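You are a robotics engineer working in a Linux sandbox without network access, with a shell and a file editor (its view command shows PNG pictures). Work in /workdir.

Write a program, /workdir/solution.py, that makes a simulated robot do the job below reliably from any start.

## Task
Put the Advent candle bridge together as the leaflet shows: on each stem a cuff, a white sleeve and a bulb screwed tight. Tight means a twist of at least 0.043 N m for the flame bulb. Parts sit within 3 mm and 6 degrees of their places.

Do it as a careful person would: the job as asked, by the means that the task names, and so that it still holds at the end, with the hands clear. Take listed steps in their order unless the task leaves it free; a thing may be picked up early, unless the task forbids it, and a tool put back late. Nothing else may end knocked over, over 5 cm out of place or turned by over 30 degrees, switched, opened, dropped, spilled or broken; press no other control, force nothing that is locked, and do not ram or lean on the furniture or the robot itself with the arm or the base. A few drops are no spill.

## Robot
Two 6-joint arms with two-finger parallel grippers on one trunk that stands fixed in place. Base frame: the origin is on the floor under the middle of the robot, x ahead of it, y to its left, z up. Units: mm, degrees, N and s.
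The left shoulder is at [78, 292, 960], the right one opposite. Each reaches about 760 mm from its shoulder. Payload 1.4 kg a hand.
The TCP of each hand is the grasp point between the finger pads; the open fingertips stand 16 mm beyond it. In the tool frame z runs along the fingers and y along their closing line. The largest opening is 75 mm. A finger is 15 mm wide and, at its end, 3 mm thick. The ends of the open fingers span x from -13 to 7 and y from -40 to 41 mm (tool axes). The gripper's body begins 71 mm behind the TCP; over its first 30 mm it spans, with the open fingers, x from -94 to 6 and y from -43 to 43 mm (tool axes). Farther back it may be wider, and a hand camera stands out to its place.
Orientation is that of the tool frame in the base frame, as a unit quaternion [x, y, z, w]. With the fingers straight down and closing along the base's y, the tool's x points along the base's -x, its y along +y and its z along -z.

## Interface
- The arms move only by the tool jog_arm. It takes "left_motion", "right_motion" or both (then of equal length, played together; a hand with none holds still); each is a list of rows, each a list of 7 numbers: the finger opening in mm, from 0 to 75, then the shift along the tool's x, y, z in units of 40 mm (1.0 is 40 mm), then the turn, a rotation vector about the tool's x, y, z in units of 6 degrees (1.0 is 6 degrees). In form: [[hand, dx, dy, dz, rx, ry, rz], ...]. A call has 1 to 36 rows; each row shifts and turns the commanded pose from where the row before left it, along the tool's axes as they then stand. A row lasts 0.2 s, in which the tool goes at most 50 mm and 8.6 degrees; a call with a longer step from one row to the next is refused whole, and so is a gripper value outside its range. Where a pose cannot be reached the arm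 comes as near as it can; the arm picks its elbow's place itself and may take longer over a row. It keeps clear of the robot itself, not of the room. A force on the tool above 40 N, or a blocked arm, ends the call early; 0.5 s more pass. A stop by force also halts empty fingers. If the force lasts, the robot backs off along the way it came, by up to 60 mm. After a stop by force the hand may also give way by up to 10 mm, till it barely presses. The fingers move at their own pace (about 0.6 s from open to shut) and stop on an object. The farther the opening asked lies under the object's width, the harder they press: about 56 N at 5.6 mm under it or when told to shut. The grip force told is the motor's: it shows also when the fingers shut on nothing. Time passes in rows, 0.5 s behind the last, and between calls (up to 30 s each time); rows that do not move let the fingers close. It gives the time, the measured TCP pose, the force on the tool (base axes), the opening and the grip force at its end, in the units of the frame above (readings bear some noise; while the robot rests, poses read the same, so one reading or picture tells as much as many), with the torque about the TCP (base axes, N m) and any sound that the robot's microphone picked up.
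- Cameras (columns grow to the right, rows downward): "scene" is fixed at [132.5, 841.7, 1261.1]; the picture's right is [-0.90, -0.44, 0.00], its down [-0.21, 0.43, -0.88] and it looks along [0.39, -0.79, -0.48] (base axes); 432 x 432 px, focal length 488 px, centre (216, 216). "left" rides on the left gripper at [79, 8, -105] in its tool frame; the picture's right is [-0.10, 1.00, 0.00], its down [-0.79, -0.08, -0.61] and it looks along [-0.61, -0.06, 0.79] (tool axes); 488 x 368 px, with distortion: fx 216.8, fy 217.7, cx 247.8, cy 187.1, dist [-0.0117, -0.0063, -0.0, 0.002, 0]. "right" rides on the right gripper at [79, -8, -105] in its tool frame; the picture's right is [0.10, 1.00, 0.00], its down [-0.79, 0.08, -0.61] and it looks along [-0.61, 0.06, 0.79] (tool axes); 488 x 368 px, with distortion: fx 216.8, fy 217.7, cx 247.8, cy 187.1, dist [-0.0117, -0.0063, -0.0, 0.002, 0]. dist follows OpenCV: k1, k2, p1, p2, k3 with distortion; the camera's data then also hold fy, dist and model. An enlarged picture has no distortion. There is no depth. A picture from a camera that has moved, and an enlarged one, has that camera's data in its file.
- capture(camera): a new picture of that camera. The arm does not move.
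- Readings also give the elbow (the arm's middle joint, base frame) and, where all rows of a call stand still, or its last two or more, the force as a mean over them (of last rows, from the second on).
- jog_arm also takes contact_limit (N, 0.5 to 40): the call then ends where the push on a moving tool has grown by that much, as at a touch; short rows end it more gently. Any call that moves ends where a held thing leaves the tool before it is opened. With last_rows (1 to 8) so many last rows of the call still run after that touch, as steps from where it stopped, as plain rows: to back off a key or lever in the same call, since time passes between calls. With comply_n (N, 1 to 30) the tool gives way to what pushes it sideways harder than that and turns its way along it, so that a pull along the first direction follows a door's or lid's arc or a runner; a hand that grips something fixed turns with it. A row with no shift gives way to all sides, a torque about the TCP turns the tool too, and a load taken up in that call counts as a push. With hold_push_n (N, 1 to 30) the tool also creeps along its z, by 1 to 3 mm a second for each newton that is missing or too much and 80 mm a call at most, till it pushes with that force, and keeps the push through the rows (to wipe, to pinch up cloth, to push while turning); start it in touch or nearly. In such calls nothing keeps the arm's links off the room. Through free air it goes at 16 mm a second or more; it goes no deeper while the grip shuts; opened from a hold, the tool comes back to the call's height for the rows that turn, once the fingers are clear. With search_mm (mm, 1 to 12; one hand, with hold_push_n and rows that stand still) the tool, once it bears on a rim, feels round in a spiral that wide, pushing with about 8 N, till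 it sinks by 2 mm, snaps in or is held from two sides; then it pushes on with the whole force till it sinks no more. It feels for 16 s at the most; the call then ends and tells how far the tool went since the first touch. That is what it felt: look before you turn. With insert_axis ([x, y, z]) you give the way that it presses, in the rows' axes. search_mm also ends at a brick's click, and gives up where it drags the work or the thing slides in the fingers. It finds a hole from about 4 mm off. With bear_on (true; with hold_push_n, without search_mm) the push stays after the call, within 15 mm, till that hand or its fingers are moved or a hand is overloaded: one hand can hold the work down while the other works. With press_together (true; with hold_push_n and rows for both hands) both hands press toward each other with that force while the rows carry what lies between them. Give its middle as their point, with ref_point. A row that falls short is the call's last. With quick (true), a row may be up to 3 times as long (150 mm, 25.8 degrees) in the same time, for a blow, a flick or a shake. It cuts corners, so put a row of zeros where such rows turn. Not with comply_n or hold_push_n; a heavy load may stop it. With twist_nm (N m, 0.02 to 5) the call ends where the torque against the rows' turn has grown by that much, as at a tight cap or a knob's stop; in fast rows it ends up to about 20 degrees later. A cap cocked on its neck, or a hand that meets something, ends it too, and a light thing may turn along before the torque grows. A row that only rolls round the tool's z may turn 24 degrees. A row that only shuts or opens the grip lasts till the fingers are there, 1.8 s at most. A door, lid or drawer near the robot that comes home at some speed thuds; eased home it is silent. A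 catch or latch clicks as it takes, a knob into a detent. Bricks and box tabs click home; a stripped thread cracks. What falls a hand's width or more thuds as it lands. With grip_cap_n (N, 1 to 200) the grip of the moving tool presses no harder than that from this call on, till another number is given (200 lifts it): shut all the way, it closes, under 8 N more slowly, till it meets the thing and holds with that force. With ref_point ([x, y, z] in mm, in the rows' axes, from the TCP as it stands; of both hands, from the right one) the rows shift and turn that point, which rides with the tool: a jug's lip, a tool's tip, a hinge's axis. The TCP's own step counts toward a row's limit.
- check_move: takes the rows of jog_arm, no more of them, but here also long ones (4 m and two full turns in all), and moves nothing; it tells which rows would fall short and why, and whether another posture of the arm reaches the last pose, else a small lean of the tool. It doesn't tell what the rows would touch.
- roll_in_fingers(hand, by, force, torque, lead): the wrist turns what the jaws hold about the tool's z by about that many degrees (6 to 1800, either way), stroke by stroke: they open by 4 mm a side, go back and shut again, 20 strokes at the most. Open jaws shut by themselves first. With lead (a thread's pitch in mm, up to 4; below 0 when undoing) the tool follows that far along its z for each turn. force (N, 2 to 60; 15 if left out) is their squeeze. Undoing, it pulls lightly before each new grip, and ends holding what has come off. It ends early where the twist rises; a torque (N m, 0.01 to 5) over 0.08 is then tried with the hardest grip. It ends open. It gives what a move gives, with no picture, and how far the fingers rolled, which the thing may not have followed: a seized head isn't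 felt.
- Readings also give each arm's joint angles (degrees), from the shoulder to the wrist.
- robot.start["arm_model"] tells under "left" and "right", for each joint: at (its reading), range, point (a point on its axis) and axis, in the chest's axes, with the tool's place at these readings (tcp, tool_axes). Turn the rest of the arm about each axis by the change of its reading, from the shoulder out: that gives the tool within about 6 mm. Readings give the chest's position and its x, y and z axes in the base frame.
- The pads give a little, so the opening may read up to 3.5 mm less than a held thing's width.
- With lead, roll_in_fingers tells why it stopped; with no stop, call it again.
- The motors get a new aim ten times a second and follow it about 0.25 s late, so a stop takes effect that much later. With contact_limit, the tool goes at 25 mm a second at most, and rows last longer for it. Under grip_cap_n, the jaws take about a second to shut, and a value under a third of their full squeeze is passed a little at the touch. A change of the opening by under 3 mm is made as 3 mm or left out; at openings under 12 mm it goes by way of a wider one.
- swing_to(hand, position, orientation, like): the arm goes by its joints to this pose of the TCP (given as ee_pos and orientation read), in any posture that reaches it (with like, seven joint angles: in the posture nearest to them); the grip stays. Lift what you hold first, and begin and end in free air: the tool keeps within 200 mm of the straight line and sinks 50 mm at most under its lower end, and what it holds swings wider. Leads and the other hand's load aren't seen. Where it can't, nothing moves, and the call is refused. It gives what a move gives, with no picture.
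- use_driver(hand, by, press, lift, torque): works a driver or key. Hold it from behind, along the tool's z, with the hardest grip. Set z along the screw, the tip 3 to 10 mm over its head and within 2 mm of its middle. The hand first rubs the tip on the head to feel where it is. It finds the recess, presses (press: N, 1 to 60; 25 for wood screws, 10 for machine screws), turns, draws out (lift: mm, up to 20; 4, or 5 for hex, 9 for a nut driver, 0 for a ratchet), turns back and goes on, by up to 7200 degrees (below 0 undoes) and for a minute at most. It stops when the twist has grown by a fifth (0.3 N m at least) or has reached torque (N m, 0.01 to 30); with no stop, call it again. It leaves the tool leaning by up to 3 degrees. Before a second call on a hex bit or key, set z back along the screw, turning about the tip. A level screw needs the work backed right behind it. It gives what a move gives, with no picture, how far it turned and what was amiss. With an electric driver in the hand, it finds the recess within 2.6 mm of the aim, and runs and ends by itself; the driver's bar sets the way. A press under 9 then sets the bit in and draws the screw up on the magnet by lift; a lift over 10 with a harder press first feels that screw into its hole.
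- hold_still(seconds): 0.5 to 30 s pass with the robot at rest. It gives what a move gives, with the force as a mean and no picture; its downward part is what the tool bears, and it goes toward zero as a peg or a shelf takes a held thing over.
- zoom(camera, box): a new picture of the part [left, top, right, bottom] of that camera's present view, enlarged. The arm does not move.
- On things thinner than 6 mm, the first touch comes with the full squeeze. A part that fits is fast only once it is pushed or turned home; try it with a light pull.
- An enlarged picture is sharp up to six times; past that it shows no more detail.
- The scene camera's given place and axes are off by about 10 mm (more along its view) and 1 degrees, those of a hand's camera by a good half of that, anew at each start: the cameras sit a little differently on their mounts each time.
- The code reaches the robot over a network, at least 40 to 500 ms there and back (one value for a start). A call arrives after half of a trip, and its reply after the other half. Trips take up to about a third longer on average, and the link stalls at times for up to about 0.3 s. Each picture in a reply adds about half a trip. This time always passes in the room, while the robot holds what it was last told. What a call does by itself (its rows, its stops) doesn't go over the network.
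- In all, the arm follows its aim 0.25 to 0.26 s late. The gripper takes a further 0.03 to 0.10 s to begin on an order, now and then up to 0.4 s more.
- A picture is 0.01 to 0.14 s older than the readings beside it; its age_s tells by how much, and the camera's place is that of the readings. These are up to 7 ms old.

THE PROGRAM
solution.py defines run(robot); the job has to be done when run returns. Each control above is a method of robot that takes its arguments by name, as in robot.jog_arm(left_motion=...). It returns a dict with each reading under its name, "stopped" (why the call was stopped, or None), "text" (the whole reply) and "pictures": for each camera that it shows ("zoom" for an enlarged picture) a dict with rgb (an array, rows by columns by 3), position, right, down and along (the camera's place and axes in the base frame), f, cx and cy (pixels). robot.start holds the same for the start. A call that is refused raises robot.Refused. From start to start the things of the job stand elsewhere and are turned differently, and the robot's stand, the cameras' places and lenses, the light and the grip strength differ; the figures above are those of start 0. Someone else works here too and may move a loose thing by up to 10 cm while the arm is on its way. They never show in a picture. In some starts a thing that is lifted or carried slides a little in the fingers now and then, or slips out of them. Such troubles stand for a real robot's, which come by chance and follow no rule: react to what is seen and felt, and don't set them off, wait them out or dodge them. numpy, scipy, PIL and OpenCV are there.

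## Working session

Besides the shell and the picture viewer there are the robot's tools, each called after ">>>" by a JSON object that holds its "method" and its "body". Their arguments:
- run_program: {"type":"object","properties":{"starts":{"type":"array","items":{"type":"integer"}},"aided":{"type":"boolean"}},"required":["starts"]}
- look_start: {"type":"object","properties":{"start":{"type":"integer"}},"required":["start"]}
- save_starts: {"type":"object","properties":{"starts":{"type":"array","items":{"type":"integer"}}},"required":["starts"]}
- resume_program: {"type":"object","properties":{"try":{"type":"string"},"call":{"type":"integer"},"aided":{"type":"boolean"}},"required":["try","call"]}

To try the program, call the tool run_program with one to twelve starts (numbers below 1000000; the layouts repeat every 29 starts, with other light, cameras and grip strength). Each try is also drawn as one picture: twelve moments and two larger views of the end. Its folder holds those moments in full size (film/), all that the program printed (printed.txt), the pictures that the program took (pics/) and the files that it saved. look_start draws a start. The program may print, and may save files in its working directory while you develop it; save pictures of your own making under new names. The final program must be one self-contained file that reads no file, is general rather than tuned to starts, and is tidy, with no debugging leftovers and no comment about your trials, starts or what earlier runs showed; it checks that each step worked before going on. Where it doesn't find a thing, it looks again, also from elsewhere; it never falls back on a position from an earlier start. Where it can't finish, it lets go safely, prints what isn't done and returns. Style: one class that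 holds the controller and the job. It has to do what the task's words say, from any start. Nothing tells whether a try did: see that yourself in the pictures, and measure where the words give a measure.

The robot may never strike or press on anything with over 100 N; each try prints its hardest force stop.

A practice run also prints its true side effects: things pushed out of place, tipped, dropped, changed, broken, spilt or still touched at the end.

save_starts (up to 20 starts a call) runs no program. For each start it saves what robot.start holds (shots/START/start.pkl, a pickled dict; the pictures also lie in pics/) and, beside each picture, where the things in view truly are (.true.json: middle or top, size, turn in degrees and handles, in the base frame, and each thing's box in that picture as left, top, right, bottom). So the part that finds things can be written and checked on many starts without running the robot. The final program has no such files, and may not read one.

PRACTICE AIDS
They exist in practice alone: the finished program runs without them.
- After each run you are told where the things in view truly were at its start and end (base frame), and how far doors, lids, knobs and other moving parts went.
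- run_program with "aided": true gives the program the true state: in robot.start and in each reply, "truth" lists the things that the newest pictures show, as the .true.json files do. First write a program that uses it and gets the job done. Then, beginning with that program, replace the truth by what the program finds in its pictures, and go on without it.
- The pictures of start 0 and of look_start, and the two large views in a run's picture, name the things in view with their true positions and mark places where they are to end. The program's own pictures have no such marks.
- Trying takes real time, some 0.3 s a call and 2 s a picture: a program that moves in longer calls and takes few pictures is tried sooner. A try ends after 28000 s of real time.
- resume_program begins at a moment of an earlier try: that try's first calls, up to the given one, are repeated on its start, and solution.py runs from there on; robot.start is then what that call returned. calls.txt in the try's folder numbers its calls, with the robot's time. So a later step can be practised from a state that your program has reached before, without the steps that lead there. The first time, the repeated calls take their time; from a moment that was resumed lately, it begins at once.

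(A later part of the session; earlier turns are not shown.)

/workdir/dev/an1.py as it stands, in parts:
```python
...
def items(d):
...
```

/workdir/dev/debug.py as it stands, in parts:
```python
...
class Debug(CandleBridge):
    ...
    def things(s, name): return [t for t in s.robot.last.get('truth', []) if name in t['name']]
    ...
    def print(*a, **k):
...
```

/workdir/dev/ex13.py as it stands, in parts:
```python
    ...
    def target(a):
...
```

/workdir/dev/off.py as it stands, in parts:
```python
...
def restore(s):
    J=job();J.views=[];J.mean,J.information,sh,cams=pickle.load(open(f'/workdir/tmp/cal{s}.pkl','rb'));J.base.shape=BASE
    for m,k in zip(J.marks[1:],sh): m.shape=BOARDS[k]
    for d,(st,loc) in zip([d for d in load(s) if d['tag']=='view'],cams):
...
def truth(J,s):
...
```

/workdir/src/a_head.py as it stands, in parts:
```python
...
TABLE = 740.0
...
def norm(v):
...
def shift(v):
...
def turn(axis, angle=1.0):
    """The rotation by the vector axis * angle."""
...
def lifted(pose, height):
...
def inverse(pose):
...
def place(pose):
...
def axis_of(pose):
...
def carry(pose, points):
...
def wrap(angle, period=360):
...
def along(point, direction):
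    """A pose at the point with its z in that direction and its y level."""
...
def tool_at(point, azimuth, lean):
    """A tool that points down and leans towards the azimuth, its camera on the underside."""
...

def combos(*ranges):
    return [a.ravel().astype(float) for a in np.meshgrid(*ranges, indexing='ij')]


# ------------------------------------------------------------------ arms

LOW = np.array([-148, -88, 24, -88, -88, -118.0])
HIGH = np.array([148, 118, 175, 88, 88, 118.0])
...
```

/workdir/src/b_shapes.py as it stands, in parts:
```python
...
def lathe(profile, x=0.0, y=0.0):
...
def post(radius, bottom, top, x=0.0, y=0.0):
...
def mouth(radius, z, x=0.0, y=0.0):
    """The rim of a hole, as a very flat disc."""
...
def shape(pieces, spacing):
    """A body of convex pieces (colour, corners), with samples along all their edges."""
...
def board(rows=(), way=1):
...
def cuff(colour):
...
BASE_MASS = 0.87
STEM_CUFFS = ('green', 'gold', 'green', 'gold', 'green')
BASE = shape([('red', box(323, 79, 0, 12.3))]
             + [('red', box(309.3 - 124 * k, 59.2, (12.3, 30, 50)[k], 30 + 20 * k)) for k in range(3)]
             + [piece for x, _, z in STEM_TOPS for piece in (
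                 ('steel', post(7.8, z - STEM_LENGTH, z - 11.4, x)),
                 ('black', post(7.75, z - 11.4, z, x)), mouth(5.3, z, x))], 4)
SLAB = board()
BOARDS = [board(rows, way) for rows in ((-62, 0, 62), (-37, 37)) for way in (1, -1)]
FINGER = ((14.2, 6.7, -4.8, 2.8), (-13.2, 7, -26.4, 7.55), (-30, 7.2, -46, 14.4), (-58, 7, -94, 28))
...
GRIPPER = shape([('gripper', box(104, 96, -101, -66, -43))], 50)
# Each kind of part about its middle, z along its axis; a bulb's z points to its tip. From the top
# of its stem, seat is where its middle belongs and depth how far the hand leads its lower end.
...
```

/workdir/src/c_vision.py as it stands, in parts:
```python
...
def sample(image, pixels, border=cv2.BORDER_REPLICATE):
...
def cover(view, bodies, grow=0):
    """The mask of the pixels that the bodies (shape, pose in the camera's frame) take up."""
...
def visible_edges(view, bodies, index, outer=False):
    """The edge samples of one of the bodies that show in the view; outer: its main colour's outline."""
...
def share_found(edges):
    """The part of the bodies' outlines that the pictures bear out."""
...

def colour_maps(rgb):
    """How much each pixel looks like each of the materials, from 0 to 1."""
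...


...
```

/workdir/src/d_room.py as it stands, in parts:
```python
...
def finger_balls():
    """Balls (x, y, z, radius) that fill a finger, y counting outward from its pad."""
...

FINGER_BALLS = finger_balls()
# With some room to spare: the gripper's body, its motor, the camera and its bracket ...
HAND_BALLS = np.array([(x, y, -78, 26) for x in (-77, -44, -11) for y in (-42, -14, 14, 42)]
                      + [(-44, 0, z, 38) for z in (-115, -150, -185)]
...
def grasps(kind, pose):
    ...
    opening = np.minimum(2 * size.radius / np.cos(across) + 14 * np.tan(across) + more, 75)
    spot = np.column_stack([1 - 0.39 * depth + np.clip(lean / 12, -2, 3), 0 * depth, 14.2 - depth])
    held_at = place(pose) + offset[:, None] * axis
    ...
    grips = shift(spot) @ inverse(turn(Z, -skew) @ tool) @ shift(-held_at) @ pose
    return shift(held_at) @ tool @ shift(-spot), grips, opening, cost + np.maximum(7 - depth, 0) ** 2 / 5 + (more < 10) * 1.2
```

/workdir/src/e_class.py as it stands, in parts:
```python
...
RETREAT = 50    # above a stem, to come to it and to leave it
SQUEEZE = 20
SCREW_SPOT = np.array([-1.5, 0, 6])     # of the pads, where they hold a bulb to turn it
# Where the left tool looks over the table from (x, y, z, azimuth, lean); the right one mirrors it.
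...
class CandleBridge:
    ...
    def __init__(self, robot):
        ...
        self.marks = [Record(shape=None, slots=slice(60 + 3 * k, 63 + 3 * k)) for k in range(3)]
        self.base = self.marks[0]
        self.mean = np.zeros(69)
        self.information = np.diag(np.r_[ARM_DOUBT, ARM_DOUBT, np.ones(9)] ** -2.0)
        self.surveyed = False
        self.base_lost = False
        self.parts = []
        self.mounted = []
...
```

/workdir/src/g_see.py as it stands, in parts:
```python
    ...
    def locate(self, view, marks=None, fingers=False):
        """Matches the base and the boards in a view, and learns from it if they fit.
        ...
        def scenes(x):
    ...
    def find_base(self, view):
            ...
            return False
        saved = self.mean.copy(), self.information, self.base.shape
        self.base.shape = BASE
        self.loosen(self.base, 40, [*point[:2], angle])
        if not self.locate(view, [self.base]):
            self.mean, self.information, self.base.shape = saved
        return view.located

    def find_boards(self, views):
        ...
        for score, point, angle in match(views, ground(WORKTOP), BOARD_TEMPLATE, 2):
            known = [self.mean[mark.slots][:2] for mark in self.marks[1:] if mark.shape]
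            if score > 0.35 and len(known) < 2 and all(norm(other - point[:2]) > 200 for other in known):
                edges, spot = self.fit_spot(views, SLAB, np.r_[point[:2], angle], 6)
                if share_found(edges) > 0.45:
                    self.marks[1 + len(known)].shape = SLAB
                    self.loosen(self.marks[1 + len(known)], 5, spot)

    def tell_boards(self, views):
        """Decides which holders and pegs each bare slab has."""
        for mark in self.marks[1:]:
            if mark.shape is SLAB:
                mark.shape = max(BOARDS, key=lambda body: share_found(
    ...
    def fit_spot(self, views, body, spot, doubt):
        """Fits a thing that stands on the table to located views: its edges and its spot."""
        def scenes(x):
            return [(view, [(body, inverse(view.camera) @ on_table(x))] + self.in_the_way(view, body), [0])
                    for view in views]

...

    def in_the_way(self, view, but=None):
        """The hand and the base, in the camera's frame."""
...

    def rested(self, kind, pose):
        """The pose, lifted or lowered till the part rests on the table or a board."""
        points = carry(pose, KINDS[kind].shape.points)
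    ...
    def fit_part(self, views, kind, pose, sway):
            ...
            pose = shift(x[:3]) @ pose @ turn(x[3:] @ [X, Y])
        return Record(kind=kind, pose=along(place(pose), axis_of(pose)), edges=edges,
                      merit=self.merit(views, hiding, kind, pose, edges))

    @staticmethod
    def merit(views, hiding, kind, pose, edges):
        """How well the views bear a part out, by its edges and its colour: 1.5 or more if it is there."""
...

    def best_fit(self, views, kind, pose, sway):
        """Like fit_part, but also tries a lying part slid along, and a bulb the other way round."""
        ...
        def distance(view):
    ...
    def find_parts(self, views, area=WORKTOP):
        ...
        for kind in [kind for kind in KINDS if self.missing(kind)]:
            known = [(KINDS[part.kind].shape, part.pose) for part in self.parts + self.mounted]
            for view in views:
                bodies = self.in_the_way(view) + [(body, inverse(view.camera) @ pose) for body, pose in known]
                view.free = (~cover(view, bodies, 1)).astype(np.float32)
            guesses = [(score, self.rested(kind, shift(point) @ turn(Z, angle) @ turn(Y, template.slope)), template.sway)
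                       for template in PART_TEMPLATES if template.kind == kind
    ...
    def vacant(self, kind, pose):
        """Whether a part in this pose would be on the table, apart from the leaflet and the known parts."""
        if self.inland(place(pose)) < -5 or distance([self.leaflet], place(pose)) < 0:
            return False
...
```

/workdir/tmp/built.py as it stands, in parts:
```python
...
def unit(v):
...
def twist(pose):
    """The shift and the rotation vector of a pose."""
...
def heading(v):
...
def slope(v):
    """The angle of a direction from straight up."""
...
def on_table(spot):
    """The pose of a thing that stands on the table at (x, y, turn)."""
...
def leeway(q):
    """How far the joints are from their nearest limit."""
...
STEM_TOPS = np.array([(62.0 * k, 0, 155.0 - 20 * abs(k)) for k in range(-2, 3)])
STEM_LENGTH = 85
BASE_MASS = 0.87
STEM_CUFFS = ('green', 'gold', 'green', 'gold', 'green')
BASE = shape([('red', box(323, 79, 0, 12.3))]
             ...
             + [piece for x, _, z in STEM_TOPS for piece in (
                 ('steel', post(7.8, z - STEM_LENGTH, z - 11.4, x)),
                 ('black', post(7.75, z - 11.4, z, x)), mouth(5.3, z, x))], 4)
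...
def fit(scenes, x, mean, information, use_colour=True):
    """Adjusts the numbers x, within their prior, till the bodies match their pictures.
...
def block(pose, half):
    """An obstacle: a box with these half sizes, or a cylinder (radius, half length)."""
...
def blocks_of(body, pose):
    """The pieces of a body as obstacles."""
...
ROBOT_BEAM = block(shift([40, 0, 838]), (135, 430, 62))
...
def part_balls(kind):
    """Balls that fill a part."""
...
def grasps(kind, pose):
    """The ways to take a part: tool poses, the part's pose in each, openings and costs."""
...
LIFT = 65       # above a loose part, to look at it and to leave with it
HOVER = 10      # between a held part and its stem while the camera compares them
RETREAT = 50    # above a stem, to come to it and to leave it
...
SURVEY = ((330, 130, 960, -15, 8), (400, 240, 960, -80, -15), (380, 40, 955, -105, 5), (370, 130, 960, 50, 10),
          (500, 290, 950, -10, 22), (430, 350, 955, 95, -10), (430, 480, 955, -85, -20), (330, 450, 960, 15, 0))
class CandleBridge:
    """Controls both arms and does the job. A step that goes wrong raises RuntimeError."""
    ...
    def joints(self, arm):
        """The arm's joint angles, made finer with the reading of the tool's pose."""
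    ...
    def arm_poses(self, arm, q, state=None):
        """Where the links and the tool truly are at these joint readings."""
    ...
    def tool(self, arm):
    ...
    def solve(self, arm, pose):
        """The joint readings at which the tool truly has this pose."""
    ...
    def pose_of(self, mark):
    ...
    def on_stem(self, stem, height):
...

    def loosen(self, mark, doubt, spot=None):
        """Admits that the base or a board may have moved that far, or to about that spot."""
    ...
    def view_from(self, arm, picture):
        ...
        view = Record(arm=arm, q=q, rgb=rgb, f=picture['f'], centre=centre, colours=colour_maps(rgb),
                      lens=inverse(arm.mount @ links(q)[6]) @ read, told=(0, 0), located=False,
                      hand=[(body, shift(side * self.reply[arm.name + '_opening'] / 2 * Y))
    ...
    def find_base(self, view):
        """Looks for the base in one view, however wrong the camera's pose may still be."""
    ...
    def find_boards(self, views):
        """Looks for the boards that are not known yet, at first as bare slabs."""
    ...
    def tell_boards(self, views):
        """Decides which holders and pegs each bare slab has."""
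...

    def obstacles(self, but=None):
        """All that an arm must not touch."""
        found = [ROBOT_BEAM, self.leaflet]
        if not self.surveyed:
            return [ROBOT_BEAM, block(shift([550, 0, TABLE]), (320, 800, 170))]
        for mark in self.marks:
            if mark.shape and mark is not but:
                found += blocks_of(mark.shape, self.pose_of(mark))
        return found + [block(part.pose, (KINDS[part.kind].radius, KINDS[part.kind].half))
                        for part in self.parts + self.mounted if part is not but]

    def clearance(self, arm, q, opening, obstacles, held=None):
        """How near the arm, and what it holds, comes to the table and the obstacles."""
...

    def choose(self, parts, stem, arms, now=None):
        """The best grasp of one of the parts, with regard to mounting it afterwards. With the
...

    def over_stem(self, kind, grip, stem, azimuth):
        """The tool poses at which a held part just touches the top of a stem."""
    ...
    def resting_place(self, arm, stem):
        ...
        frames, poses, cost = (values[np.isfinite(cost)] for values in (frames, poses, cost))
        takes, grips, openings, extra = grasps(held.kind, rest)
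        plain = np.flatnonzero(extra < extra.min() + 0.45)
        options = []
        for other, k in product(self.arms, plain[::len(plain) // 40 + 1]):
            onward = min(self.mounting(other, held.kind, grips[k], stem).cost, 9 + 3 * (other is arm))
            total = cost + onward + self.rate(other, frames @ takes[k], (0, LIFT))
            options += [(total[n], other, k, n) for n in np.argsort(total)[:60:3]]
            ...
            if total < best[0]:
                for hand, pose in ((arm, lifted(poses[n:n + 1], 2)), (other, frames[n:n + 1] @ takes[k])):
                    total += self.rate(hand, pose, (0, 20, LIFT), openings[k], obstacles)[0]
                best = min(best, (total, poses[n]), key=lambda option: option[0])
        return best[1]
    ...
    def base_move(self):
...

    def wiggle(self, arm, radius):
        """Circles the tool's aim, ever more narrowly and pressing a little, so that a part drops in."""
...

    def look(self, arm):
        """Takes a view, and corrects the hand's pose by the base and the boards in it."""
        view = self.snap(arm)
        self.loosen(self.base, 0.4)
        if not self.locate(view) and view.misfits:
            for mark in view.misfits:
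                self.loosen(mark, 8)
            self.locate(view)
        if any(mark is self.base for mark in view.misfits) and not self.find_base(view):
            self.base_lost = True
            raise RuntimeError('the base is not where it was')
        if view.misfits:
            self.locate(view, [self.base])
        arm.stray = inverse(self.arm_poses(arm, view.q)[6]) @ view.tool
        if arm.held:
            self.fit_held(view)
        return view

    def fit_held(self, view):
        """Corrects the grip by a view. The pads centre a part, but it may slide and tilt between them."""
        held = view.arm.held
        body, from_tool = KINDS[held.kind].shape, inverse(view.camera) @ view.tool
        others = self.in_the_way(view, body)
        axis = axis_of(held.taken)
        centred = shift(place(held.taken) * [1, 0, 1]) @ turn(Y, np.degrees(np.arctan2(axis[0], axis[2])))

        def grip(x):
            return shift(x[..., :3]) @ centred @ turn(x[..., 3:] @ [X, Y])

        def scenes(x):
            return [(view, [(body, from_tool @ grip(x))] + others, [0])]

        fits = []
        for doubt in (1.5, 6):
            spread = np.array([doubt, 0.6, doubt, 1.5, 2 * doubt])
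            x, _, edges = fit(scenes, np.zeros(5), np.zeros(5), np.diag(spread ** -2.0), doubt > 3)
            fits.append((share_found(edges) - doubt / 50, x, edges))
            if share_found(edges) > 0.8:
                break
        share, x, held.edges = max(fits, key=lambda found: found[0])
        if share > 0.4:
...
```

```bash
cd /workdir && cp -r src /workdir/tmp/src_v1 && python - <<'E'
import re
def sub(f,a,b,n=1):
    s=open(f).read(); assert s.count(a)>=1,(f,a); open(f,'w').write(s.replace(a,b) if n==0 else s.replace(a,b,n))
# ---- head / shapes
sub('src/a_head.py','''def combos(*ranges):
    return [a.ravel().astype(float) for a in np.meshgrid(*ranges, indexing='ij')]
''','''def combos(*ranges):
    return [a.ravel().astype(float) for a in np.meshgrid(*ranges, indexing='ij')]


def besides(things, *unwanted):
    return [thing for thing in things if all(thing is not other for other in unwanted)]
''')
s=open('src/b_shapes.py').read(); i=s.index('# Each kind of part about')
s=s[:i]+'''SLEEVE = shape([('white', post(11, -35, 35)), mouth(8.9, 35), mouth(8.9, -35)], 2)
BULB = shape([('bulb', lathe([(8.22, -16.5), (8.5, -1.3), (4.95, 16.8), (1.14, 26.5)])),
              ('steel', lathe([(2.5, -25.3), (4.6, -23.2), (4.6, -16.5)]))], 2)
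# The kinds of part in the leaflet's order, each about its middle, z along its axis (to a bulb's tip).
# From the top of a stem, seat is where its middle belongs, depth how far the hand leads its lower end.
KINDS = {
    'green': Record(name='green cuff', shape=cuff('green'), half=7, radius=20, stems=(0, 4, 2),
                    seat=-78, depth=40, squeeze=45),
    'gold': Record(name='gold cuff', shape=cuff('gold'), half=7, radius=20, stems=(1, 3),
                   seat=-78, depth=40, squeeze=45),
    'white': Record(name='sleeve', shape=SLEEVE, half=35, radius=11, stems=(0, 4, 1, 3, 2),
                    seat=-36, depth=40, squeeze=22),
    'bulb': Record(name='bulb', shape=BULB, half=26.5, radius=8.5, stems=(0, 4, 1, 3, 2),
                   seat=17, depth=4, squeeze=22),
}
CUFFS = ('green', 'gold')
THREAD = 6      # how far a bulb sinks as it is screwed in
PITCH = 2

'''
s=s.replace("STEM_CUFFS = ('green', 'gold', 'green', 'gold', 'green')\n","")
s=s.replace("SLAB = board()\n","STEMS = Record(solids=BASE.solids[4:])\nSLAB = board()\n")
open('src/b_shapes.py','w').write(s)
sub('src/d_room.py','STEM_CUFFS','CUFFS',0)
sub('src/d_room.py','''(7, 5, 3) if kind in CUFFS else (12,), (13, 8))''','''(7, 5.5, 4) if kind in CUFFS else (12,), (13, 8))''')
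sub('src/d_room.py','''    return shift(held_at) @ tool @ shift(-spot), grips, opening, cost + np.maximum(7 - depth, 0) ** 2 / 5 + (more < 10) * 1.2
''','''    cost += np.maximum(7 - depth, 0) ** 2 / 4 + (more < 10) * 1.2
    return Record(poses=shift(held_at) @ tool @ shift(-spot), grips=grips, openings=opening, costs=cost)


def fingertips(azimuth, lean, roll):
    """Tool poses in which the lowest point of the shut fingers is at the origin."""
    tools = tool_at(np.zeros(3), azimuth, lean) @ turn(Z, roll) @ shift(-FINGERTIP)
    balls = np.vstack([FINGER_BALLS, FINGER_BALLS * [1, -1, 1, 1]])
    return lifted(tools, (balls[:, 3] - carry(tools, balls[:, :3])[..., 2]).max(-1))
''')
sub('src/d_room.py','FINGER_BALLS = finger_balls()\n','FINGER_BALLS = finger_balls()\nFINGERTIP = np.array([1, 0, 14.2])\n')
sub('src/d_room.py',"spot = np.column_stack([1 - 0.39 * depth + np.clip(lean / 12, -2, 3), 0 * depth, 14.2 - depth])","spot = FINGERTIP + np.column_stack([np.clip(lean / 12, -2, 3) - 0.39 * depth, 0 * depth, -depth])")
# ---- class
sub('src/e_class.py','SQUEEZE = 20\n','''SHOVE = 24      # how far a part is pushed when the fingers can't get round it
# The camera is least sure of distance, so further tries at a stem aim farther and nearer.
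PROBES = (0, 2.5, -2.5, 0, 5, -5)
SCREW_SQUEEZE = 20                      # the pads then slip on a bulb at about three times TIGHT
TIGHT = 0.043
''')
sub('src/e_class.py','''        self.surveyed = False
        self.base_lost = False
''','''        self.base_lost = True
        self.task = None
        self.misses = 0
''')
# ---- seeing
g='src/g_see.py'
sub(g,'''        saved = self.mean.copy(), self.information, self.base.shape
        self.base.shape = BASE
        self.loosen(self.base, 40, [*point[:2], angle])
        if not self.locate(view, [self.base]):
            self.mean, self.information, self.base.shape = saved
        return view.located
''','''        saved, before = (self.mean.copy(), self.information, self.base.shape), self.mean[self.base.slots][2]
        self.base.shape = BASE
        self.loosen(self.base, 40, [*point[:2], before + wrap(angle - before, 180)])
        if self.locate(view, [self.base]):
            self.base_lost = False
        else:
            self.mean, self.information, self.base.shape = saved
        return view.located
''')
sub(g,'''            known = [self.mean[mark.slots][:2] for mark in self.marks[1:] if mark.shape]
            if score > 0.35 and len(known) < 2 and all(norm(other - point[:2]) > 200 for other in known):
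                edges, spot = self.fit_spot(views, SLAB, np.r_[point[:2], angle], 6)
                if share_found(edges) > 0.45:
                    self.marks[1 + len(known)].shape = SLAB
                    self.loosen(self.marks[1 + len(known)], 5, spot)
''','''            unknown = [mark for mark in self.boards if not mark.shape]
            if score > 0.35 and unknown and all(norm(place(self.pose_of(mark)) - point) > 200
                                                for mark in besides(self.boards, *unknown)):
                edges, spot = self.fit_spot(views, SLAB, np.r_[point[:2], angle], 6)
                if share_found(edges) > 0.45:
                    unknown[0].shape = SLAB
                    self.loosen(unknown[0], 5, spot)
''')
sub(g,'''        for mark in self.marks[1:]:
            if mark.shape is SLAB:''','''        for mark in self.boards:
            if mark.shape is SLAB:''')
sub('src/e_class.py','self.base = self.marks[0]','self.base, *self.boards = self.marks')
sub(g,'self.in_the_way(view, body), [0])\n                    for view in views]','self.in_the_way(view), [0]) for view in views]')
s=open(g).read(); i=s.index('    def in_the_way'); j=s.index('    def rested')
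s=s[:i]+'''    def in_the_way(self, view, base=BASE):
        """The hand, the base and the parts on it, in the camera's frame."""
        bodies = [(body, view.tool @ pose) for body, pose in view.hand] + [(base, self.pose_of(self.base))]
        bodies += [(KINDS[part.kind].shape, part.pose) for part in self.mounted]
        return [(body, inverse(view.camera) @ pose) for body, pose in bodies]

    def floor(self, points):
        """The height of the table, the board or the base's step under the points."""
        height = np.full(points.shape[:-1], TABLE)
        for mark in [mark for mark in self.marks if mark.shape]:
            local = abs(carry(inverse(self.pose_of(mark)), points)[..., :2])
            for corner in [solid.corners.max(0) for solid in mark.shape.solids if len(solid.corners) == 8]:
                height[(local < corner[:2] - 0.7).all(-1)] = TABLE + corner[2]
        return height

'''+s[j:]
s=s.replace('"""The pose, lifted or lowered till the part rests on the table or a board."""','"""The pose, lifted or lowered till the part rests on what is under it."""')
i=s.index('    @staticmethod\n    def merit'); j=s.index('    def best_fit')
s=s[:i]+s[j:]
s=s.replace('''        return Record(kind=kind, pose=along(place(pose), axis_of(pose)), edges=edges,
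                      merit=self.merit(views, hiding, kind, pose, edges))
''','''        return Record(kind=kind, pose=along(place(pose), axis_of(pose)), edges=edges,
                      merit=merit(scenes(np.zeros((1, 5))), edges))
''')
s=s.replace('''            known = [(KINDS[part.kind].shape, part.pose) for part in self.parts + self.mounted]
            for view in views:
                bodies = self.in_the_way(view) + [(body, inverse(view.camera) @ pose) for body, pose in known]
                view.free = (~cover(view, bodies, 1)).astype(np.float32)
''','''            for view in views:
                known = [(KINDS[part.kind].shape, inverse(view.camera) @ part.pose) for part in self.parts]
                view.free = (~cover(view, self.in_the_way(view, STEMS) + known, 1)).astype(np.float32)
''')
s=s.replace("distance([self.leaflet], place(pose)) < 0:","distance([self.leaflet], place(pose)) < 8:")
open(g,'w').write(s)
sub('src/c_vision.py','''def colour_maps(rgb):''','''def merit(scenes, edges):
    """How well the pictures bear out the first body of each scene, by its edges and by its colour
    just inside and outside its outline: about 2 if it is there, under 1 if not."""
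    contrast, amount = 0, 3
    for view, stacks, _ in scenes:
        bodies = [(body, np.reshape(stack, (-1, 4, 4))[0]) for body, stack in stacks]
        edge = visible_edges(view, bodies, 0, outer=True)
        if len(edge.points):
            step = max(2 * view.f / bodies[0][1][2, 3], 2) * edge.normals[:, None]
            tints = sample(view.colours[edge.colour], edge.pixels[:, None] + step * [[-1], [-2], [1.2]])
            contrast, amount = contrast + edge.weights @ tints @ [0.5, 0.5, -1], amount + edge.weights.sum()
    return 1.5 * share_found(edges) + contrast / amount


def colour_maps(rgb):''')
E
cat dev/det.py; sed -n 1,12p dev/det2.py
```

```text
from det3 import *
ims=[]
for s in map(int,sys.argv[1:]):
    J=restore(s);J.tried=[];t0=time.time();V=[v for v in J.views if v.located];J.find_parts(V);T=truth(J,s)
    e=[min(norm(t.p-place(p.pose)) for t in T) for p in J.parts]
    print(s,round(time.time()-t0),len(J.parts),'far',[(p.kind,place(p.pose).round().tolist()) for p,d in zip(J.parts,e) if d>6],'low',[(k,round(a,2),round(m,2),min(round(norm(t.p-p)) for t in T)) for k,a,m,p in J.tried if m<1.55])
    pickle.dump([(p.kind,p.pose) for p in J.parts],open(f'/workdir/tmp/parts{s}.pkl','wb'))
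    for v in V: J.settle_view(v,twist(inverse(J.arm_poses(v.arm,v.q)[6])@v.tool))
    c=[crop(J,J.facing(V,place(p.pose))[0],place(p.pose),31,2) for p in J.parts];ims+=(c+[0*c[0]]*3)[:15]
grid(ims,15,f'/workdir/tmp/a{sys.argv[1]}.png')
import pickle,numpy as np
np.set_printoptions(precision=2,suppress=True,linewidth=200)
O=pickle.load(open('/workdir/tmp/det0.pkl','rb'))+pickle.load(open('/workdir/tmp/det18.pkl','rb'))
for k in('green','gold','white','whiteL','bulb'):
    g=np.array([(o[0],*o[3:]) for o in O if o[1]==k and o[2]]);b=np.array([(o[0],*o[3:]) for o in O if o[1]==k and not o[2]])
    print(k,len(g),'min',g[:,1:5].min(0),'med',np.median(g[:,1:5],0),'err sd',g[:,5:10].std(0),'max',abs(g[:,5:10]).max(0),'bad',len(b))
    for r in g[np.argsort(g[:,1:4].sum(1))[:3]]: print('   good',r)
    if len(b):
        for r in b[np.argsort(-b[:,1:4].sum(1))[:4]]: print('   bad ',r)
```

```bash
cd /workdir && python - <<'E'
def sub(f,a,b,n=1):
    s=open(f).read(); assert s.count(a)>=1,(f,a); open(f,'w').write(s.replace(a,b) if n==0 else s.replace(a,b,n))
def between(f,a,b,new):
    s=open(f).read(); i=s.index(a); j=s.index(b,i) if b else len(s); open(f,'w').write(s[:i]+new+s[j:])
h='src/h_plan.py'
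between(h,'    def obstacles','    def clearance','''    def obstacles(self, but=None):
        """All that an arm must not touch; while the base is lost, all that is lower than it."""
        if self.base_lost:
            return [ROBOT_BEAM, block(shift([550, 0, TABLE]), (320, 800, 200 if self.mounted else 170))]
        found = [ROBOT_BEAM, self.leaflet]
        for mark in besides(self.marks, but):
            found += blocks_of(mark.shape, self.pose_of(mark)) if mark.shape else []
        return found + [block(part.pose, (KINDS[part.kind].radius, KINDS[part.kind].half))
                        for part in besides(self.parts + self.mounted, but)]

''')
between(h,'    def choose','    def over_stem','''    def rate_descent(self, arm, poses, opening, obstacles):
        """Like rate, for coming down to poses in which the fingertips may be close to the table."""
        cost = self.rate(arm, poses, (0,), opening, obstacles)
        fine = np.isfinite(cost)
        if fine.any():
            opening = np.broadcast_to(opening, cost.shape)[fine]
            cost[fine] = self.rate(arm, poses[fine], (3, 10, 22, 40, LIFT), opening, obstacles)
        return cost

    def best_grasp(self, parts, stem, arms, now=None):
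        """The best grasp of one of the parts, with regard to mounting it afterwards. With the
        tool's pose now, grasps near it are preferred."""
        best = Record(cost=np.inf)
        for part, arm in product(parts, arms):
            ways, onward = grasps(part.kind, part.pose), {}
            cost = ways.costs + detour(now, ways.poses)
            cost += self.rate_descent(arm, ways.poses, ways.openings, self.obstacles(part))
            for k in np.argsort(cost):
                if cost[k] >= best.cost:
                    break
                grip = ways.grips[k]
                key = (*np.round(axis_of(grip)[::2] * 12), *np.round(place(grip) / 5))
                if key not in onward:
                    onward[key] = min(self.mounting(arm, part.kind, grip, stem).cost, STAGING)
                if cost[k] + onward[key] < best.cost:
                    best = Record(cost=cost[k] + onward[key], arm=arm, part=part, pose=ways.poses[k],
                                  opening=ways.openings[k], grip=grip, push=None)
        return best

    def best_shove(self, parts, arms, now=None):
        """The best way to push one of the parts with shut fingers to where it can be grasped."""
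        best = Record(cost=np.inf)
        azimuth, lean, roll = combos(range(-180, 180, 15), range(-15, 61, 15), (0, 90, -90))
        tools = fingertips(azimuth, lean, roll)
        for part, arm, angle in product(parts, arms, range(0, 360, 45)):
            size, obstacles, balls = KINDS[part.kind], self.obstacles(part), part_balls(part.kind)
            lying = slope(axis_of(part.pose)) > 45
            way = turn(Z, heading(axis_of(part.pose)) + angle)[:3, 0]
            steps = np.linspace(0, SHOVE, 4)[:, None, None] * way
            gaps = (distance(obstacles, carry(part.pose, balls[:, :3]) + steps + 2 * Z) - balls[:, 3]).min(1)
            moved = shift(SHOVE * way) @ part.pose
            if (lying and angle % 90 or gaps.min() < min(gaps[0], 0) - 1
                    or self.inland(place(moved)) < min(self.inland(place(part.pose)), 60)):
                continue
            endways = lying and angle % 180 == 0
            start = place(part.pose) - ((size.half if endways else size.radius) + 9) * way
            push = (SHOVE + 6) * way
            rise = self.floor(start + post(6, 0, 0)[:, None] + steps[:, 0]).max() + 1.2 - start[2]
            poses = shift(start + rise * Z) @ tools
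            cost = self.rate_descent(arm, poses, 0, self.obstacles()) + self.rate_descent(
                arm, shift(push) @ poses, 0, obstacles)
            cost += detour(now, poses) + abs(lean - 15) / 30 + abs(roll) / 60 + 2 * endways + max(rise, 0) / 2
            if cost.min() < best.cost and rise < 0.75 * size.radius:
                ways = grasps(part.kind, self.rested(part.kind, moved))
                cost += min((ways.costs + self.rate_descent(arm, ways.poses, ways.openings, obstacles)).min(), 15)
                if cost.min() < best.cost:
                    best = Record(cost=cost.min(), arm=arm, part=part, pose=poses[cost.argmin()], opening=0,
                                  push=push, moved=moved)
        return best

    def choose(self, parts, stem, arms, now=None):
        """A grasp of one of the parts, or a shove if grasping is too awkward or has failed twice."""
        grasp = self.best_grasp(parts, stem, arms, now)
        if grasp.cost > STAGING + 9 or self.misses > 1:
            shove = self.best_shove(parts, arms, now)
            if shove.cost < min(grasp.cost + 9 * self.misses, 40):
                return shove
        return grasp

''')
sub(h,"min(self.mounting(other, held.kind, grips[k], stem).cost, 9 + 3 * (other is arm))","min(self.mounting(other, held.kind, ways.grips[k], stem).cost, STAGING + 3 * (other is arm))")
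sub(h,'STEM_CUFFS','CUFFS',0)
sub(h,'''        takes, grips, openings, extra = grasps(held.kind, rest)
        plain = np.flatnonzero(extra < extra.min() + 0.45)
''','''        ways = grasps(held.kind, rest)
        tips = place(rise @ ways.poses @ shift(FINGERTIP))
        extra = ways.costs + 9 * (tips[:, 2] < 1.2)
        plain = np.flatnonzero(extra < extra.min() + 0.45)
''')
sub(h,"frames @ takes[k], (0, LIFT))","frames @ ways.poses[k], (0, LIFT))")
sub(h,'''                for hand, pose in ((arm, lifted(poses[n:n + 1], 2)), (other, frames[n:n + 1] @ takes[k])):
                    total += self.rate(hand, pose, (0, 20, LIFT), openings[k], obstacles)[0]
''','''                for hand, pose in ((arm, poses[n:n + 1]), (other, frames[n:n + 1] @ ways.poses[k])):
                    total += self.rate(hand, pose, (4, 20, LIFT), ways.openings[k], obstacles)[0]
''')
sub('src/d_room.py','def fingertips(','''def detour(now, poses):
    """What it costs to get from the tool's pose now, if given, to above each of the poses."""
    if now is None:
        return 0
    way = twist(inverse(now) @ lifted(poses, LIFT))
    return norm(way[:, 3:]) / 20 + norm(way[:, :3]) / 30


def fingertips(''')
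sub('src/e_class.py','SHOVE = 24 ','STAGING = 9     # what a plan is charged for setting a part down to take it anew\nSHOVE = 24 ')
# ---- moving
m='src/i_move.py'
between(m,'    def wiggle',None,'''    def circle_down(self, arm, pose, depth):
        """Lowers the tool from a pose in a narrowing spiral, so that a held part finds its way in."""
        k = np.arange(24)
        radius = np.interp(k, [0, 3, 23], [0, 3.5, 0.3])
        spiral = np.column_stack([radius * np.cos(k * np.pi / 3), radius * np.sin(k * np.pi / 3), -depth * k / 23])
        self.trace(arm, shift(spiral) @ pose)

    def rise(self, arm, height):
        """Lifts the tool straight up, by that much if the arm can."""
        poses = lifted(self.tool(arm), np.linspace(height, 0, 7))
        self.slide(arm, poses[np.argmax(leeway(self.solve(arm, poses)) > 0.5)])
''')
# ---- looking
l='src/j_look.py'
between(l,'    def look(',None,'''    def look(self, arm):
        """Takes a view, and corrects the hand's pose by the base and the boards in it."""
        view = self.snap(arm)
        self.loosen(self.base, 0.4)
        if not self.base_lost and not self.locate(view) and view.misfits:
            for mark in view.misfits:
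                self.loosen(mark, 8)
            self.locate(view)
        view.moved = view.misfits
        if self.base_lost or any(mark is self.base for mark in view.moved):
            self.base_lost = True
            self.find_base(view)
        elif view.moved:
            self.locate(view, besides([mark for mark in self.marks if mark.shape], *view.moved))
        arm.stray = inverse(self.arm_poses(arm, view.q)[6]) @ view.tool
        if arm.held:
            self.fit_held(view)
        return view

    def watch(self, arm, closely=False):
        """Looks before a step at the base, making sure of the base and of what the hand holds."""
        if arm.held and not self.grips(arm, KINDS[arm.held.kind].radius):
            raise RuntimeError(f'the {KINDS[arm.held.kind].name} has slipped out')
        view = self.look(arm)
        if self.base_lost:
            raise RuntimeError('the base is not where it was')
        if closely:
            self.fit_held(self.close_up(view, place(view.tool @ arm.held.grip)))
        return view

    def fit_held(self, view):
        """Corrects the grip by a view. The pads centre a part, but it may slide and tilt between them."""
        held = view.arm.held
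        body, from_tool = KINDS[held.kind].shape, inverse(view.camera) @ view.tool
        others = [other for other in self.in_the_way(view) if other[0] is not body]
        axis = axis_of(held.taken)
        centred = shift(place(held.taken) * [1, 0, 1]) @ turn(Y, np.degrees(np.arctan2(axis[0], axis[2])))

        def grip(x):
            return shift(x[..., :3]) @ centred @ turn(x[..., 3:] @ [X, Y])

        def scenes(x):
            return [(view, [(body, from_tool @ grip(x))] + others, [0])]

        fits = []
        for doubt, aside in ((1.5, 1.5), (6, 8 if held.kind in CUFFS else 2)):
            spread = np.array([doubt, 0.6, doubt, aside, 2 * doubt])
            x, _, edges = fit(scenes, np.zeros(5), np.zeros(5), np.diag(spread ** -2.0), doubt > 3)
            fits.append((share_found(edges) - doubt / 50, x, edges))
            if share_found(edges) > 0.8:
                break
        share, x, held.edges = max(fits, key=lambda found: found[0])
        if share > 0.4:
            held.grip = grip(x)
            if x is not fits[0][1]:
                held.taken = held.grip

    def survey(self):
        """Looks over the table with both hands, learns the arms' errors and finds the things."""
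        views = []
        for arm in self.arms:
            for x, y, z, azimuth, lean in SURVEY:
                self.travel(arm, tool_at([x, y * arm.side, z], azimuth * arm.side, lean))
                if arm.opening == 75:
                    self.locate(self.snap(arm, [130, 100, 360, 273]), [], fingers=True)
                    self.grip(arm, 0)
                views.append(self.snap(arm))
        views.sort(key=lambda view: -view.colours['red'].sum())
        if not any(self.find_base(view) for view in views[:6]):
            raise RuntimeError('the base is not to be seen')
        for view in views:
            if view.colours['red'].sum() > 3000:
                self.locate(view)
        for _ in range(2):
            self.find_boards([view for view in views if view.located])
            for view in views:
                self.locate(view)
            self.tell_boards([view for view in views if view.located])
        views = [view for view in views if view.located]
        self.map_table(views)
        self.find_parts(views)

    def search(self, point):
        """Looks again from one place after another, nearest to a point first, till nothing is missing."""
        outlooks = [(arm, tool_at([x, y * arm.side, z + 30], azimuth * arm.side, lean))
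                    for arm in self.arms for x, y, z, azimuth, lean in SURVEY]
        outlooks.sort(key=lambda outlook: norm(place(outlook[1] @ shift([-60, 0, 200])) - point))
        views = []
        for arm, pose in outlooks:
            boards_known = all(mark.shape for mark in self.boards)
            if boards_known and not self.base_lost and not any(map(self.missing, KINDS)):
                return
            if np.isinf(self.rate(arm, pose[None], (0,))):
                continue
            self.travel(arm, pose, 0)
            view = self.look(arm)
            if not self.base_lost:
                views.append(view)
                if not boards_known:
                    self.find_boards(views)
                    self.tell_boards(views)
                if self.task and self.missing(self.task[0]) and not self.seated(*self.task):
                    self.check_stem(view, *self.task, 1.5)
                self.find_parts(views[-3:])

    def review(self, arm, target):
        """Corrects the loose parts round the target by a close look, and tells if that is still there."""
        view, point = self.watch(arm), place(target.pose)
        for mark in besides(view.moved, self.base):
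            if norm(place(self.pose_of(mark)) - point) < 200:
                mark.shape = None
                self.parts = [part for part in self.parts if norm(place(part.pose) - place(self.pose_of(mark))) > 200]
                raise RuntimeError('a board is not where it was')
        for part in [part for part in self.parts if norm(place(part.pose) - point) < 110]:
            views = [view, self.close_up(view, point)] if part is target else [view]
            found = self.best_fit(views, part.kind, part.pose, 8)
            if found.merit > 1.1 and (part is target or norm(place(found.pose) - place(part.pose)) < 5):
                part.pose = found.pose
            elif part is target or (found.merit < 0.7 and found.edges[0].amount > 20):
                self.parts = besides(self.parts, part)
        self.find_parts([view], (point[0] - 150, point[0] + 150, point[1] - 150, point[1] + 150))
        return any(part is target for part in self.parts)

    def check_stem(self, view, kind, stem, needed=1.1):
        """Notes whether a view shows a part of this kind on the stem and how high; gives that part."""
        size, part = KINDS[kind], self.seated(kind, stem) or Record(kind=kind, stem=stem, done=False)
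        self.mounted = besides(self.mounted, part)
        others = self.in_the_way(view)

        def scenes(x):
            pose = self.on_stem(stem, 0) @ shift(x[:, :3]) @ turn(x[:, 3:] @ [X, Y])
            return [(view, [(size.shape, inverse(view.camera) @ pose)] + others, [0])]

        fits = []
        for height in np.arange(size.seat, max(size.half - size.depth, size.seat) + 9, THREAD):
            x = np.array([0, 0, height, 0, 0], float)
            x, _, edges = fit(scenes, x, x, np.diag(np.array([0.7, 0.7, 2, 2, 2]) ** -2.0), False)
            fits.append((merit(scenes(x[None]), edges), x[2]))
        part.merit, part.height = max(fits)
        part.pose = self.on_stem(stem, part.height)
        if part.merit < needed:
            return None
        self.mounted.append(part)
        return part

    def in_socket(self, arm, stem):
        """Whether the held bulb stands in its socket, as far as can be told across the line of sight."""
        view = self.watch(arm, closely=True)
        point = place(view.tool @ arm.held.grip @ shift(-12 * Z))
        miss = point - place(self.on_stem(stem, KINDS['bulb'].seat + THREAD - 12))
        return norm(np.cross(miss, unit(point - place(view.camera)))) < 1.8
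''')
sub('src/g_see.py','told=(0, 0), located=False,','told=(0, 0), located=False, misfits=[],')
sub('src/f_model.py','    def loosen','''    def seated(self, kind, stem):
        return next((part for part in self.mounted if (part.kind, part.stem) == (kind, stem)), None)

    def loosen''')
E
cat > src/k_job.py <<'E'

    # -------------------------------------------------------------- the steps

    def bring_base(self):
        """Carries the base by its middle stem to where both arms can work at it; tells if it was there."""
        move = self.base_move()
        if move is None:
            return True
        arm, grip, spot = move
        self.travel(arm, lifted(self.pose_of(self.base) @ grip, LIFT), 45)
        before = self.pose_of(self.base)
        self.watch(arm)
        start, end = self.pose_of(self.base) @ grip, on_table(spot) @ grip
        if norm(twist(inverse(before) @ self.pose_of(self.base))) > 10:
            return False
        self.settle(arm, start, 1.5)
        self.grip(arm, 0)
        if not self.grips(arm, STEM_RADIUS):
            raise RuntimeError('the fingers missed the stem')
        self.bear(arm, BASE_MASS)
        for pose, step in ((lifted(start, 17), 5), (lifted(end, 17), 8), (end, 4)):
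            self.slide(arm, pose, step)
            if not self.grips(arm, STEM_RADIUS):
                raise RuntimeError('the base has slipped out')
        self.bear(arm, 0)
        self.grip(arm, 45)
        self.loosen(self.base, 5, spot)
        self.rise(arm, LIFT)
        self.watch(arm)
        return False

    def line_up(self, kind, stem):
        """Brings a tool over a loose part, and plans anew from a close look till the plan holds."""
        way = None
        for _ in range(5):
            parts = [part for part in self.parts if part.kind == kind]
            if not way or way.cost == np.inf:
                way = self.choose(parts, stem, self.arms)
            if way.cost == np.inf:
                self.parts = besides(self.parts, *parts)
                raise RuntimeError(f'no {KINDS[kind].name} is within reach')
            arm, part = way.arm, way.part
            self.travel(arm, lifted(way.pose, LIFT), way.opening)
            way = self.review(arm, part) and self.choose([part], stem, [arm], self.tool(arm))
            if way and way.cost < np.inf and detour(self.tool(arm), way.pose[None]) < 1.3:
                return way
        raise RuntimeError(f'the {KINDS[kind].name} could not be lined up')

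    def fetch(self, kind, stem):
        """Picks up the part that suits the stem best, or shoves it to where that can be done."""
        way = self.line_up(kind, stem)
        arm, size = way.arm, KINDS[kind]
        arm.opening = way.opening
        self.slide(arm, lifted(way.pose, 45))
        self.settle(arm, lifted(way.pose, 18), 2)
        self.settle(arm, lifted(way.pose, -0.5), 1.8)
        if way.push is not None:
            self.slide(arm, shift(way.push) @ way.pose, 3)
            way.part.pose, self.misses = way.moved, 0
            self.rise(arm, LIFT)
            return
        taken = inverse(self.tool(arm)) @ way.pose @ way.grip
        self.grip(arm, 0, size.squeeze)
        self.misses += 1
        if not self.grips(arm, size.radius):
            raise RuntimeError(f'the fingers missed the {size.name}')
        arm.held = Record(kind=kind, grip=taken, taken=taken, refused=False)
        self.parts = besides(self.parts, way.part)
        self.slide(arm, lifted(way.pose, LIFT))
        self.watch(arm)
        self.misses = 0

    def let_go(self, arm):
        """Relaxes the arm, opens the fingers and lifts them clear."""
        held, arm.held = arm.held, None
        self.slide(arm, self.tool(arm))
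        self.grip(arm, 2 * KINDS[held.kind].radius + 12)

    def set_down(self, arm, stem):
        """Lays the held part where it can be taken in a better way."""
        held, pose = arm.held, self.resting_place(arm, stem)
        if pose is None:
            raise RuntimeError('there is no room to set a part down')
        self.travel(arm, lifted(pose, LIFT))
        self.watch(arm)
        lying = pose @ held.grip
        drop = shift(place(self.rested(held.kind, lying)) - place(lying))
        self.slide(arm, lifted(drop @ pose, 12))
        self.settle(arm, drop @ pose, 1.2)
        self.let_go(arm)
        self.parts.append(Record(kind=held.kind, pose=along(place(drop @ lying), axis_of(lying))))
        self.rise(arm, LIFT)

    def insert(self, arm, stem, touching):
        """Feels the held part onto or into the stem from just above it; tells if it went."""
        self.settle(arm, lifted(touching, 4))
        self.circle_down(arm, touching, 6.5)
        self.loosen(self.base, 1)
        if arm.held.kind == 'bulb':
            return self.in_socket(arm, stem)
        for depth in (7, 14, KINDS[arm.held.kind].depth):
            goal = place(touching)[2] - depth
            self.slide(arm, lifted(self.tool(arm), goal - place(self.tool(arm))[2]), 5)
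            if place(self.tool(arm))[2] > goal + 4.5:
                return False
        return True

    def mount(self, arm, stem, way):
        """Sets the held part on the stem."""
        held, size = arm.held, KINDS[arm.held.kind]
        if way.grip is not held.grip:
            held.grip, held.taken = way.grip, held.taken @ turn(Y, 180)

        def above(height):
            return lifted(self.over_stem(held.kind, held.grip, stem, way.azimuth), height)

        self.travel(arm, above(RETREAT))
        self.watch(arm)
        for probe in PROBES:
            if np.isinf(self.rate(arm, above(0)[None], (-size.depth, HOVER), 2 * size.radius, self.obstacles())):
                raise RuntimeError(f'the {size.name} has to be brought up another way')
            self.settle(arm, above(HOVER), 2)
            self.watch(arm, closely=True)
            if self.insert(arm, stem, shift(probe * turn(Z, way.azimuth)[:3, 0]) @ above(0)):
                break
        else:
            held.refused = True
            raise RuntimeError(f'the {size.name} does not go onto its stem')
        self.let_go(arm)
        self.rise(arm, size.depth + RETREAT)
        self.confirm(arm, held.kind, stem)

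    def confirm(self, arm, kind, stem):
        """Makes sure that a part is on its stem, and notes whether it has slid down to its seat."""
        part = self.check_stem(self.watch(arm), kind, stem)
        if not part:
            raise RuntimeError(f'the {KINDS[kind].name} is not on its stem')
        if kind != 'bulb' and part.height < KINDS[kind].seat + 3.5:
            part.height, part.done = KINDS[kind].seat, True

    def press(self, part):
        """Pushes a cuff or a sleeve down that has stuck on its stem, the fingers astride the stem."""
        size = KINDS[part.kind]
        poses = shift(place(self.on_stem(part.stem, size.seat + size.half))) @ fingertips(
            *combos(range(-180, 180, 10), (0, 15, 30, 45), (0,)))
        clear = RETREAT - size.seat - size.half
        costs = [self.rate(arm, poses, (4, clear / 2, clear), size.radius + 8, self.obstacles(part)) for arm in self.arms]
        if np.min(costs) == np.inf:
            raise RuntimeError(f'no arm can press the {size.name} down')
        which, k = np.unravel_index(np.argmin(costs), np.shape(costs))
        arm = self.arms[which]
        self.travel(arm, lifted(poses[k], clear), size.radius + 8)
        self.confirm(arm, part.kind, part.stem)
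        if not part.done:
            self.settle(arm, lifted(poses[k], part.height - size.seat + 8))
            for sunk in np.arange(part.height - size.seat, -3, -6):
                self.circle_down(arm, lifted(poses[k], sunk), 5)
                if place(self.tool(arm))[2] > place(poses[k])[2] + sunk + 6:
                    break
            self.slide(arm, lifted(poses[k], clear))
            self.confirm(arm, part.kind, part.stem)

    def screw(self, bulb):
        """Turns a bulb home in strokes, till the fingers slip on it with more twist than it needs."""
        way = min((self.stroke(arm, bulb) for arm in self.arms), key=lambda way: way.cost)
        if way.cost == np.inf:
            raise RuntimeError('no arm can turn the bulb')
        arm, sweep = way.arm, way.first - way.last
        self.travel(arm, lifted(self.at_bulb(bulb, way.first, way.lean), RETREAT), 32)
        self.confirm(arm, 'bulb', bulb.stem)
        poses = self.at_bulb(bulb, np.linspace(way.first, way.last, int(sweep / 7.2) + 2), way.lean)
        sinking = lifted(poses, -np.linspace(0.5, 1 + PITCH * sweep / 360, len(poses)))
        self.settle(arm, poses[0])
        free, home = (int(turns * 360 / sweep) for turns in (THREAD / PITCH - 0.3, THREAD / PITCH + 0.2))
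        twists, risen = [], False
        while not risen and len(twists) < home + 5:
            self.grip(arm, 0, SCREW_SQUEEZE)
            if not self.grips(arm, KINDS['bulb'].radius):
                raise RuntimeError('the bulb is not in its socket')
            self.trace(arm, sinking[1:], 2)
            twists.append(self.reply[arm.name + '_ft_torque'][2])
            self.grip(arm, 32)
            risen = len(twists) > home + 1 and np.mean(twists[home:]) > np.mean(twists[:free]) + 1.3 * TIGHT
            if not risen:
                self.trace(arm, poses[-2::-1])
                self.anchor(arm)
        self.loosen(self.base, 1)
        self.rise(arm, RETREAT)
        self.confirm(arm, 'bulb', bulb.stem)
        bulb.twists = twists
        if bulb.height > KINDS['bulb'].seat + THREAD * (0.8 if risen else 0.4):
            raise RuntimeError('the bulb is not screwed home')
        bulb.height, bulb.done = KINDS['bulb'].seat, True

    def install(self, kind, stem):
        """Takes the next step towards having a part of this kind home on the stem; tells if it was."""
        self.task = kind, stem
        part = self.seated(kind, stem)
        arm = next((arm for arm in self.arms if arm.held), None)
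        if arm:
            way = self.mounting(arm, arm.held.kind, arm.held.grip, stem)
            if part or arm.held.kind != kind or arm.held.refused or way.cost > STAGING + 3:
                self.set_down(arm, stem)
            else:
                self.mount(arm, stem, way)
        elif not part:
            self.fetch(kind, stem)
        elif part.done:
            return True
        elif kind == 'bulb':
            self.screw(part)
        else:
            self.press(part)
        return False

    def recover(self):
        """After a mishap: gets the hand clear, and looks for what has gone astray."""
        for arm in [arm for arm in self.arms if not arm.parked]:
            if arm.load:
                self.bear(arm, 0)
                self.base_lost = True
            if arm.held and not self.grips(arm, KINDS[arm.held.kind].radius):
                arm.held = None
            elif not arm.held:
                self.grip(arm, min(self.reply[arm.name + '_opening'] + 12, 75))
            self.rise(arm, LIFT)
            self.search(place(self.tool(arm)))
            break

    def persist(self, step, tries):
        """Repeats a step till it says that it is done, mending what goes wrong on the way."""
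        mishap = False
        for _ in range(tries):
            try:
                if mishap:
                    mishap = False
                    self.recover()
                if step() is not False:
                    return True
            except (RuntimeError, ValueError, self.robot.Refused) as trouble:
                print('Trying again:', trouble)
                mishap = True
        return False

    def assemble(self):
        """Mounts the parts in the leaflet's order, leaving out stems whose lower part is missing."""
        self.persist(lambda: self.search(np.array([450, 0, TABLE])), 2)
        failed = set()
        for kind, size in KINDS.items():
            if kind != 'bulb':
                self.persist(self.bring_base, 3)
            for stem in size.stems:
                if stem in failed or not self.persist(lambda: self.install(kind, stem), 18):
                    failed.add(stem)
                    print(f'Not done: the {size.name} on stem {stem + 1}')

    def finish(self):
        """Lays down what a hand still holds, and takes the hands away."""
        for arm in sorted(self.arms, key=lambda arm: arm.parked):
            if arm.held:
                self.set_down(arm, 2)
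        for arm in sorted(self.arms, key=lambda arm: arm.parked):
            self.park(arm)

    def run(self):
        for arm in self.arms:
            arm.aim = self.joints(arm)
            self.anchor(arm)
        if self.persist(self.survey, 3):
            self.assemble()
        else:
            print('Not done: the base was not found, so nothing is mounted')
        self.persist(self.finish, 3)


def run(robot):
    CandleBridge(robot).run()
E
python - <<'E'
def sub(f,a,b,n=1):
    s=open(f).read(); assert s.count(a)>=1,(f,a); open(f,'w').write(s.replace(a,b) if n==0 else s.replace(a,b,n))
import os; os.chdir('/workdir')
sub('src/b_shapes.py','STEM_LENGTH = 85\n','STEM_LENGTH = 85\nSTEM_RADIUS = 7.8\n')
sub('src/b_shapes.py',"post(7.8, z - STEM_LENGTH","post(STEM_RADIUS, z - STEM_LENGTH")
sub('dev/off.py','J.base.shape=BASE\n','J.base.shape=BASE;J.base_lost=False\n')
E
cd dev; cat > det.py <<'E'
from off import *
import built
for s in map(int,sys.argv[1:]):
    J=restore(s);t0=time.time();V=[v for v in J.views if v.located];J.map_table(V);tried=[];bf=J.best_fit
    def spy(*a): p=bf(*a);tried.append(p);return p
    J.best_fit=spy;J.find_parts(V);T=truth(J,s)
    nm=lambda k:KINDS[k].name.split()[-1];e=lambda p:min(norm(t.p-place(p.pose)) for t in T if t.name==nm(p.kind))
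    print(s,round(time.time()-t0),len(J.parts),'far',[(p.kind,place(p.pose).round().tolist(),round(p.merit,2)) for p in J.parts if e(p)>6],
      'low',[(p.kind,round(p.merit,2)) for p in sorted(J.parts,key=lambda p:p.merit)[:3]],'false',[(p.kind,round(p.merit,2),round(e(p))) for p in sorted(tried,key=lambda p:-p.merit) if e(p)>20 and J.vacant(p.kind,p.pose)][:2])
    pickle.dump([(p.kind,p.pose) for p in J.parts],open(f'/workdir/tmp/parts{s}.pkl','wb'))
E
export OMP_NUM_THREADS=1; (python det.py 0 1 4 7 8 11 > ../tmp/o1 2>&1 & sleep 1; python det.py 12 18 19 22 24 26 > ../tmp/o2 2>&1; wait); cat ../tmp/o1 ../tmp/o2
```

```text
0 9 15 far [] low [('white', 1.65), ('white', 1.83), ('bulb', 1.89)] false [('white', 1.21, 137), ('white', 1.13, 130)]
1 8 15 far [] low [('white', 1.74), ('white', 1.75), ('white', 1.8)] false [('white', 1.21, 164), ('white', 1.06, 145)]
4 9 15 far [] low [('white', 1.77), ('white', 1.78), ('gold', 1.84)] false []
7 8 15 far [] low [('white', 1.59), ('white', 1.61), ('bulb', 1.67)] false [('white', 1.07, 170), ('white', 0.41, 165)]
8 8 14 far [] low [('white', 1.67), ('bulb', 1.68), ('white', 1.72)] false [('white', 0.37, 180), ('white', 0.11, 184)]
11 8 15 far [] low [('white', 1.77), ('white', 1.81), ('bulb', 1.82)] false [('white', 0.32, 269), ('white', 0.29, 244)]
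12 9 15 far [] low [('white', 1.64), ('white', 1.71), ('white', 1.86)] false [('white', 1.46, 303), ('white', 1.19, 209)]
18 9 15 far [] low [('white', 1.66), ('gold', 1.68), ('white', 1.72)] false [('white', 1.23, 124), ('white', 1.15, 339)]
19 9 15 far [] low [('gold', 1.74), ('white', 1.75), ('white', 1.83)] false [('white', 1.26, 137), ('white', 0.11, 277)]
22 9 15 far [] low [('white', 1.59), ('white', 1.72), ('white', 1.75)] false [('white', 0.38, 245), ('white', 0.34, 255)]
24 9 15 far [] low [('white', 1.73), ('white', 1.9), ('gold', 1.94)] false [('white', 0.32, 237), ('white', 0.28, 271)]
26 8 15 far [('bulb', [623.0, 131.0, 749.0], 1.98)] low [('white', 1.63), ('white', 1.87), ('bulb', 1.88)] false [('white', 0.47, 179), ('white', 0.43, 107)]
```

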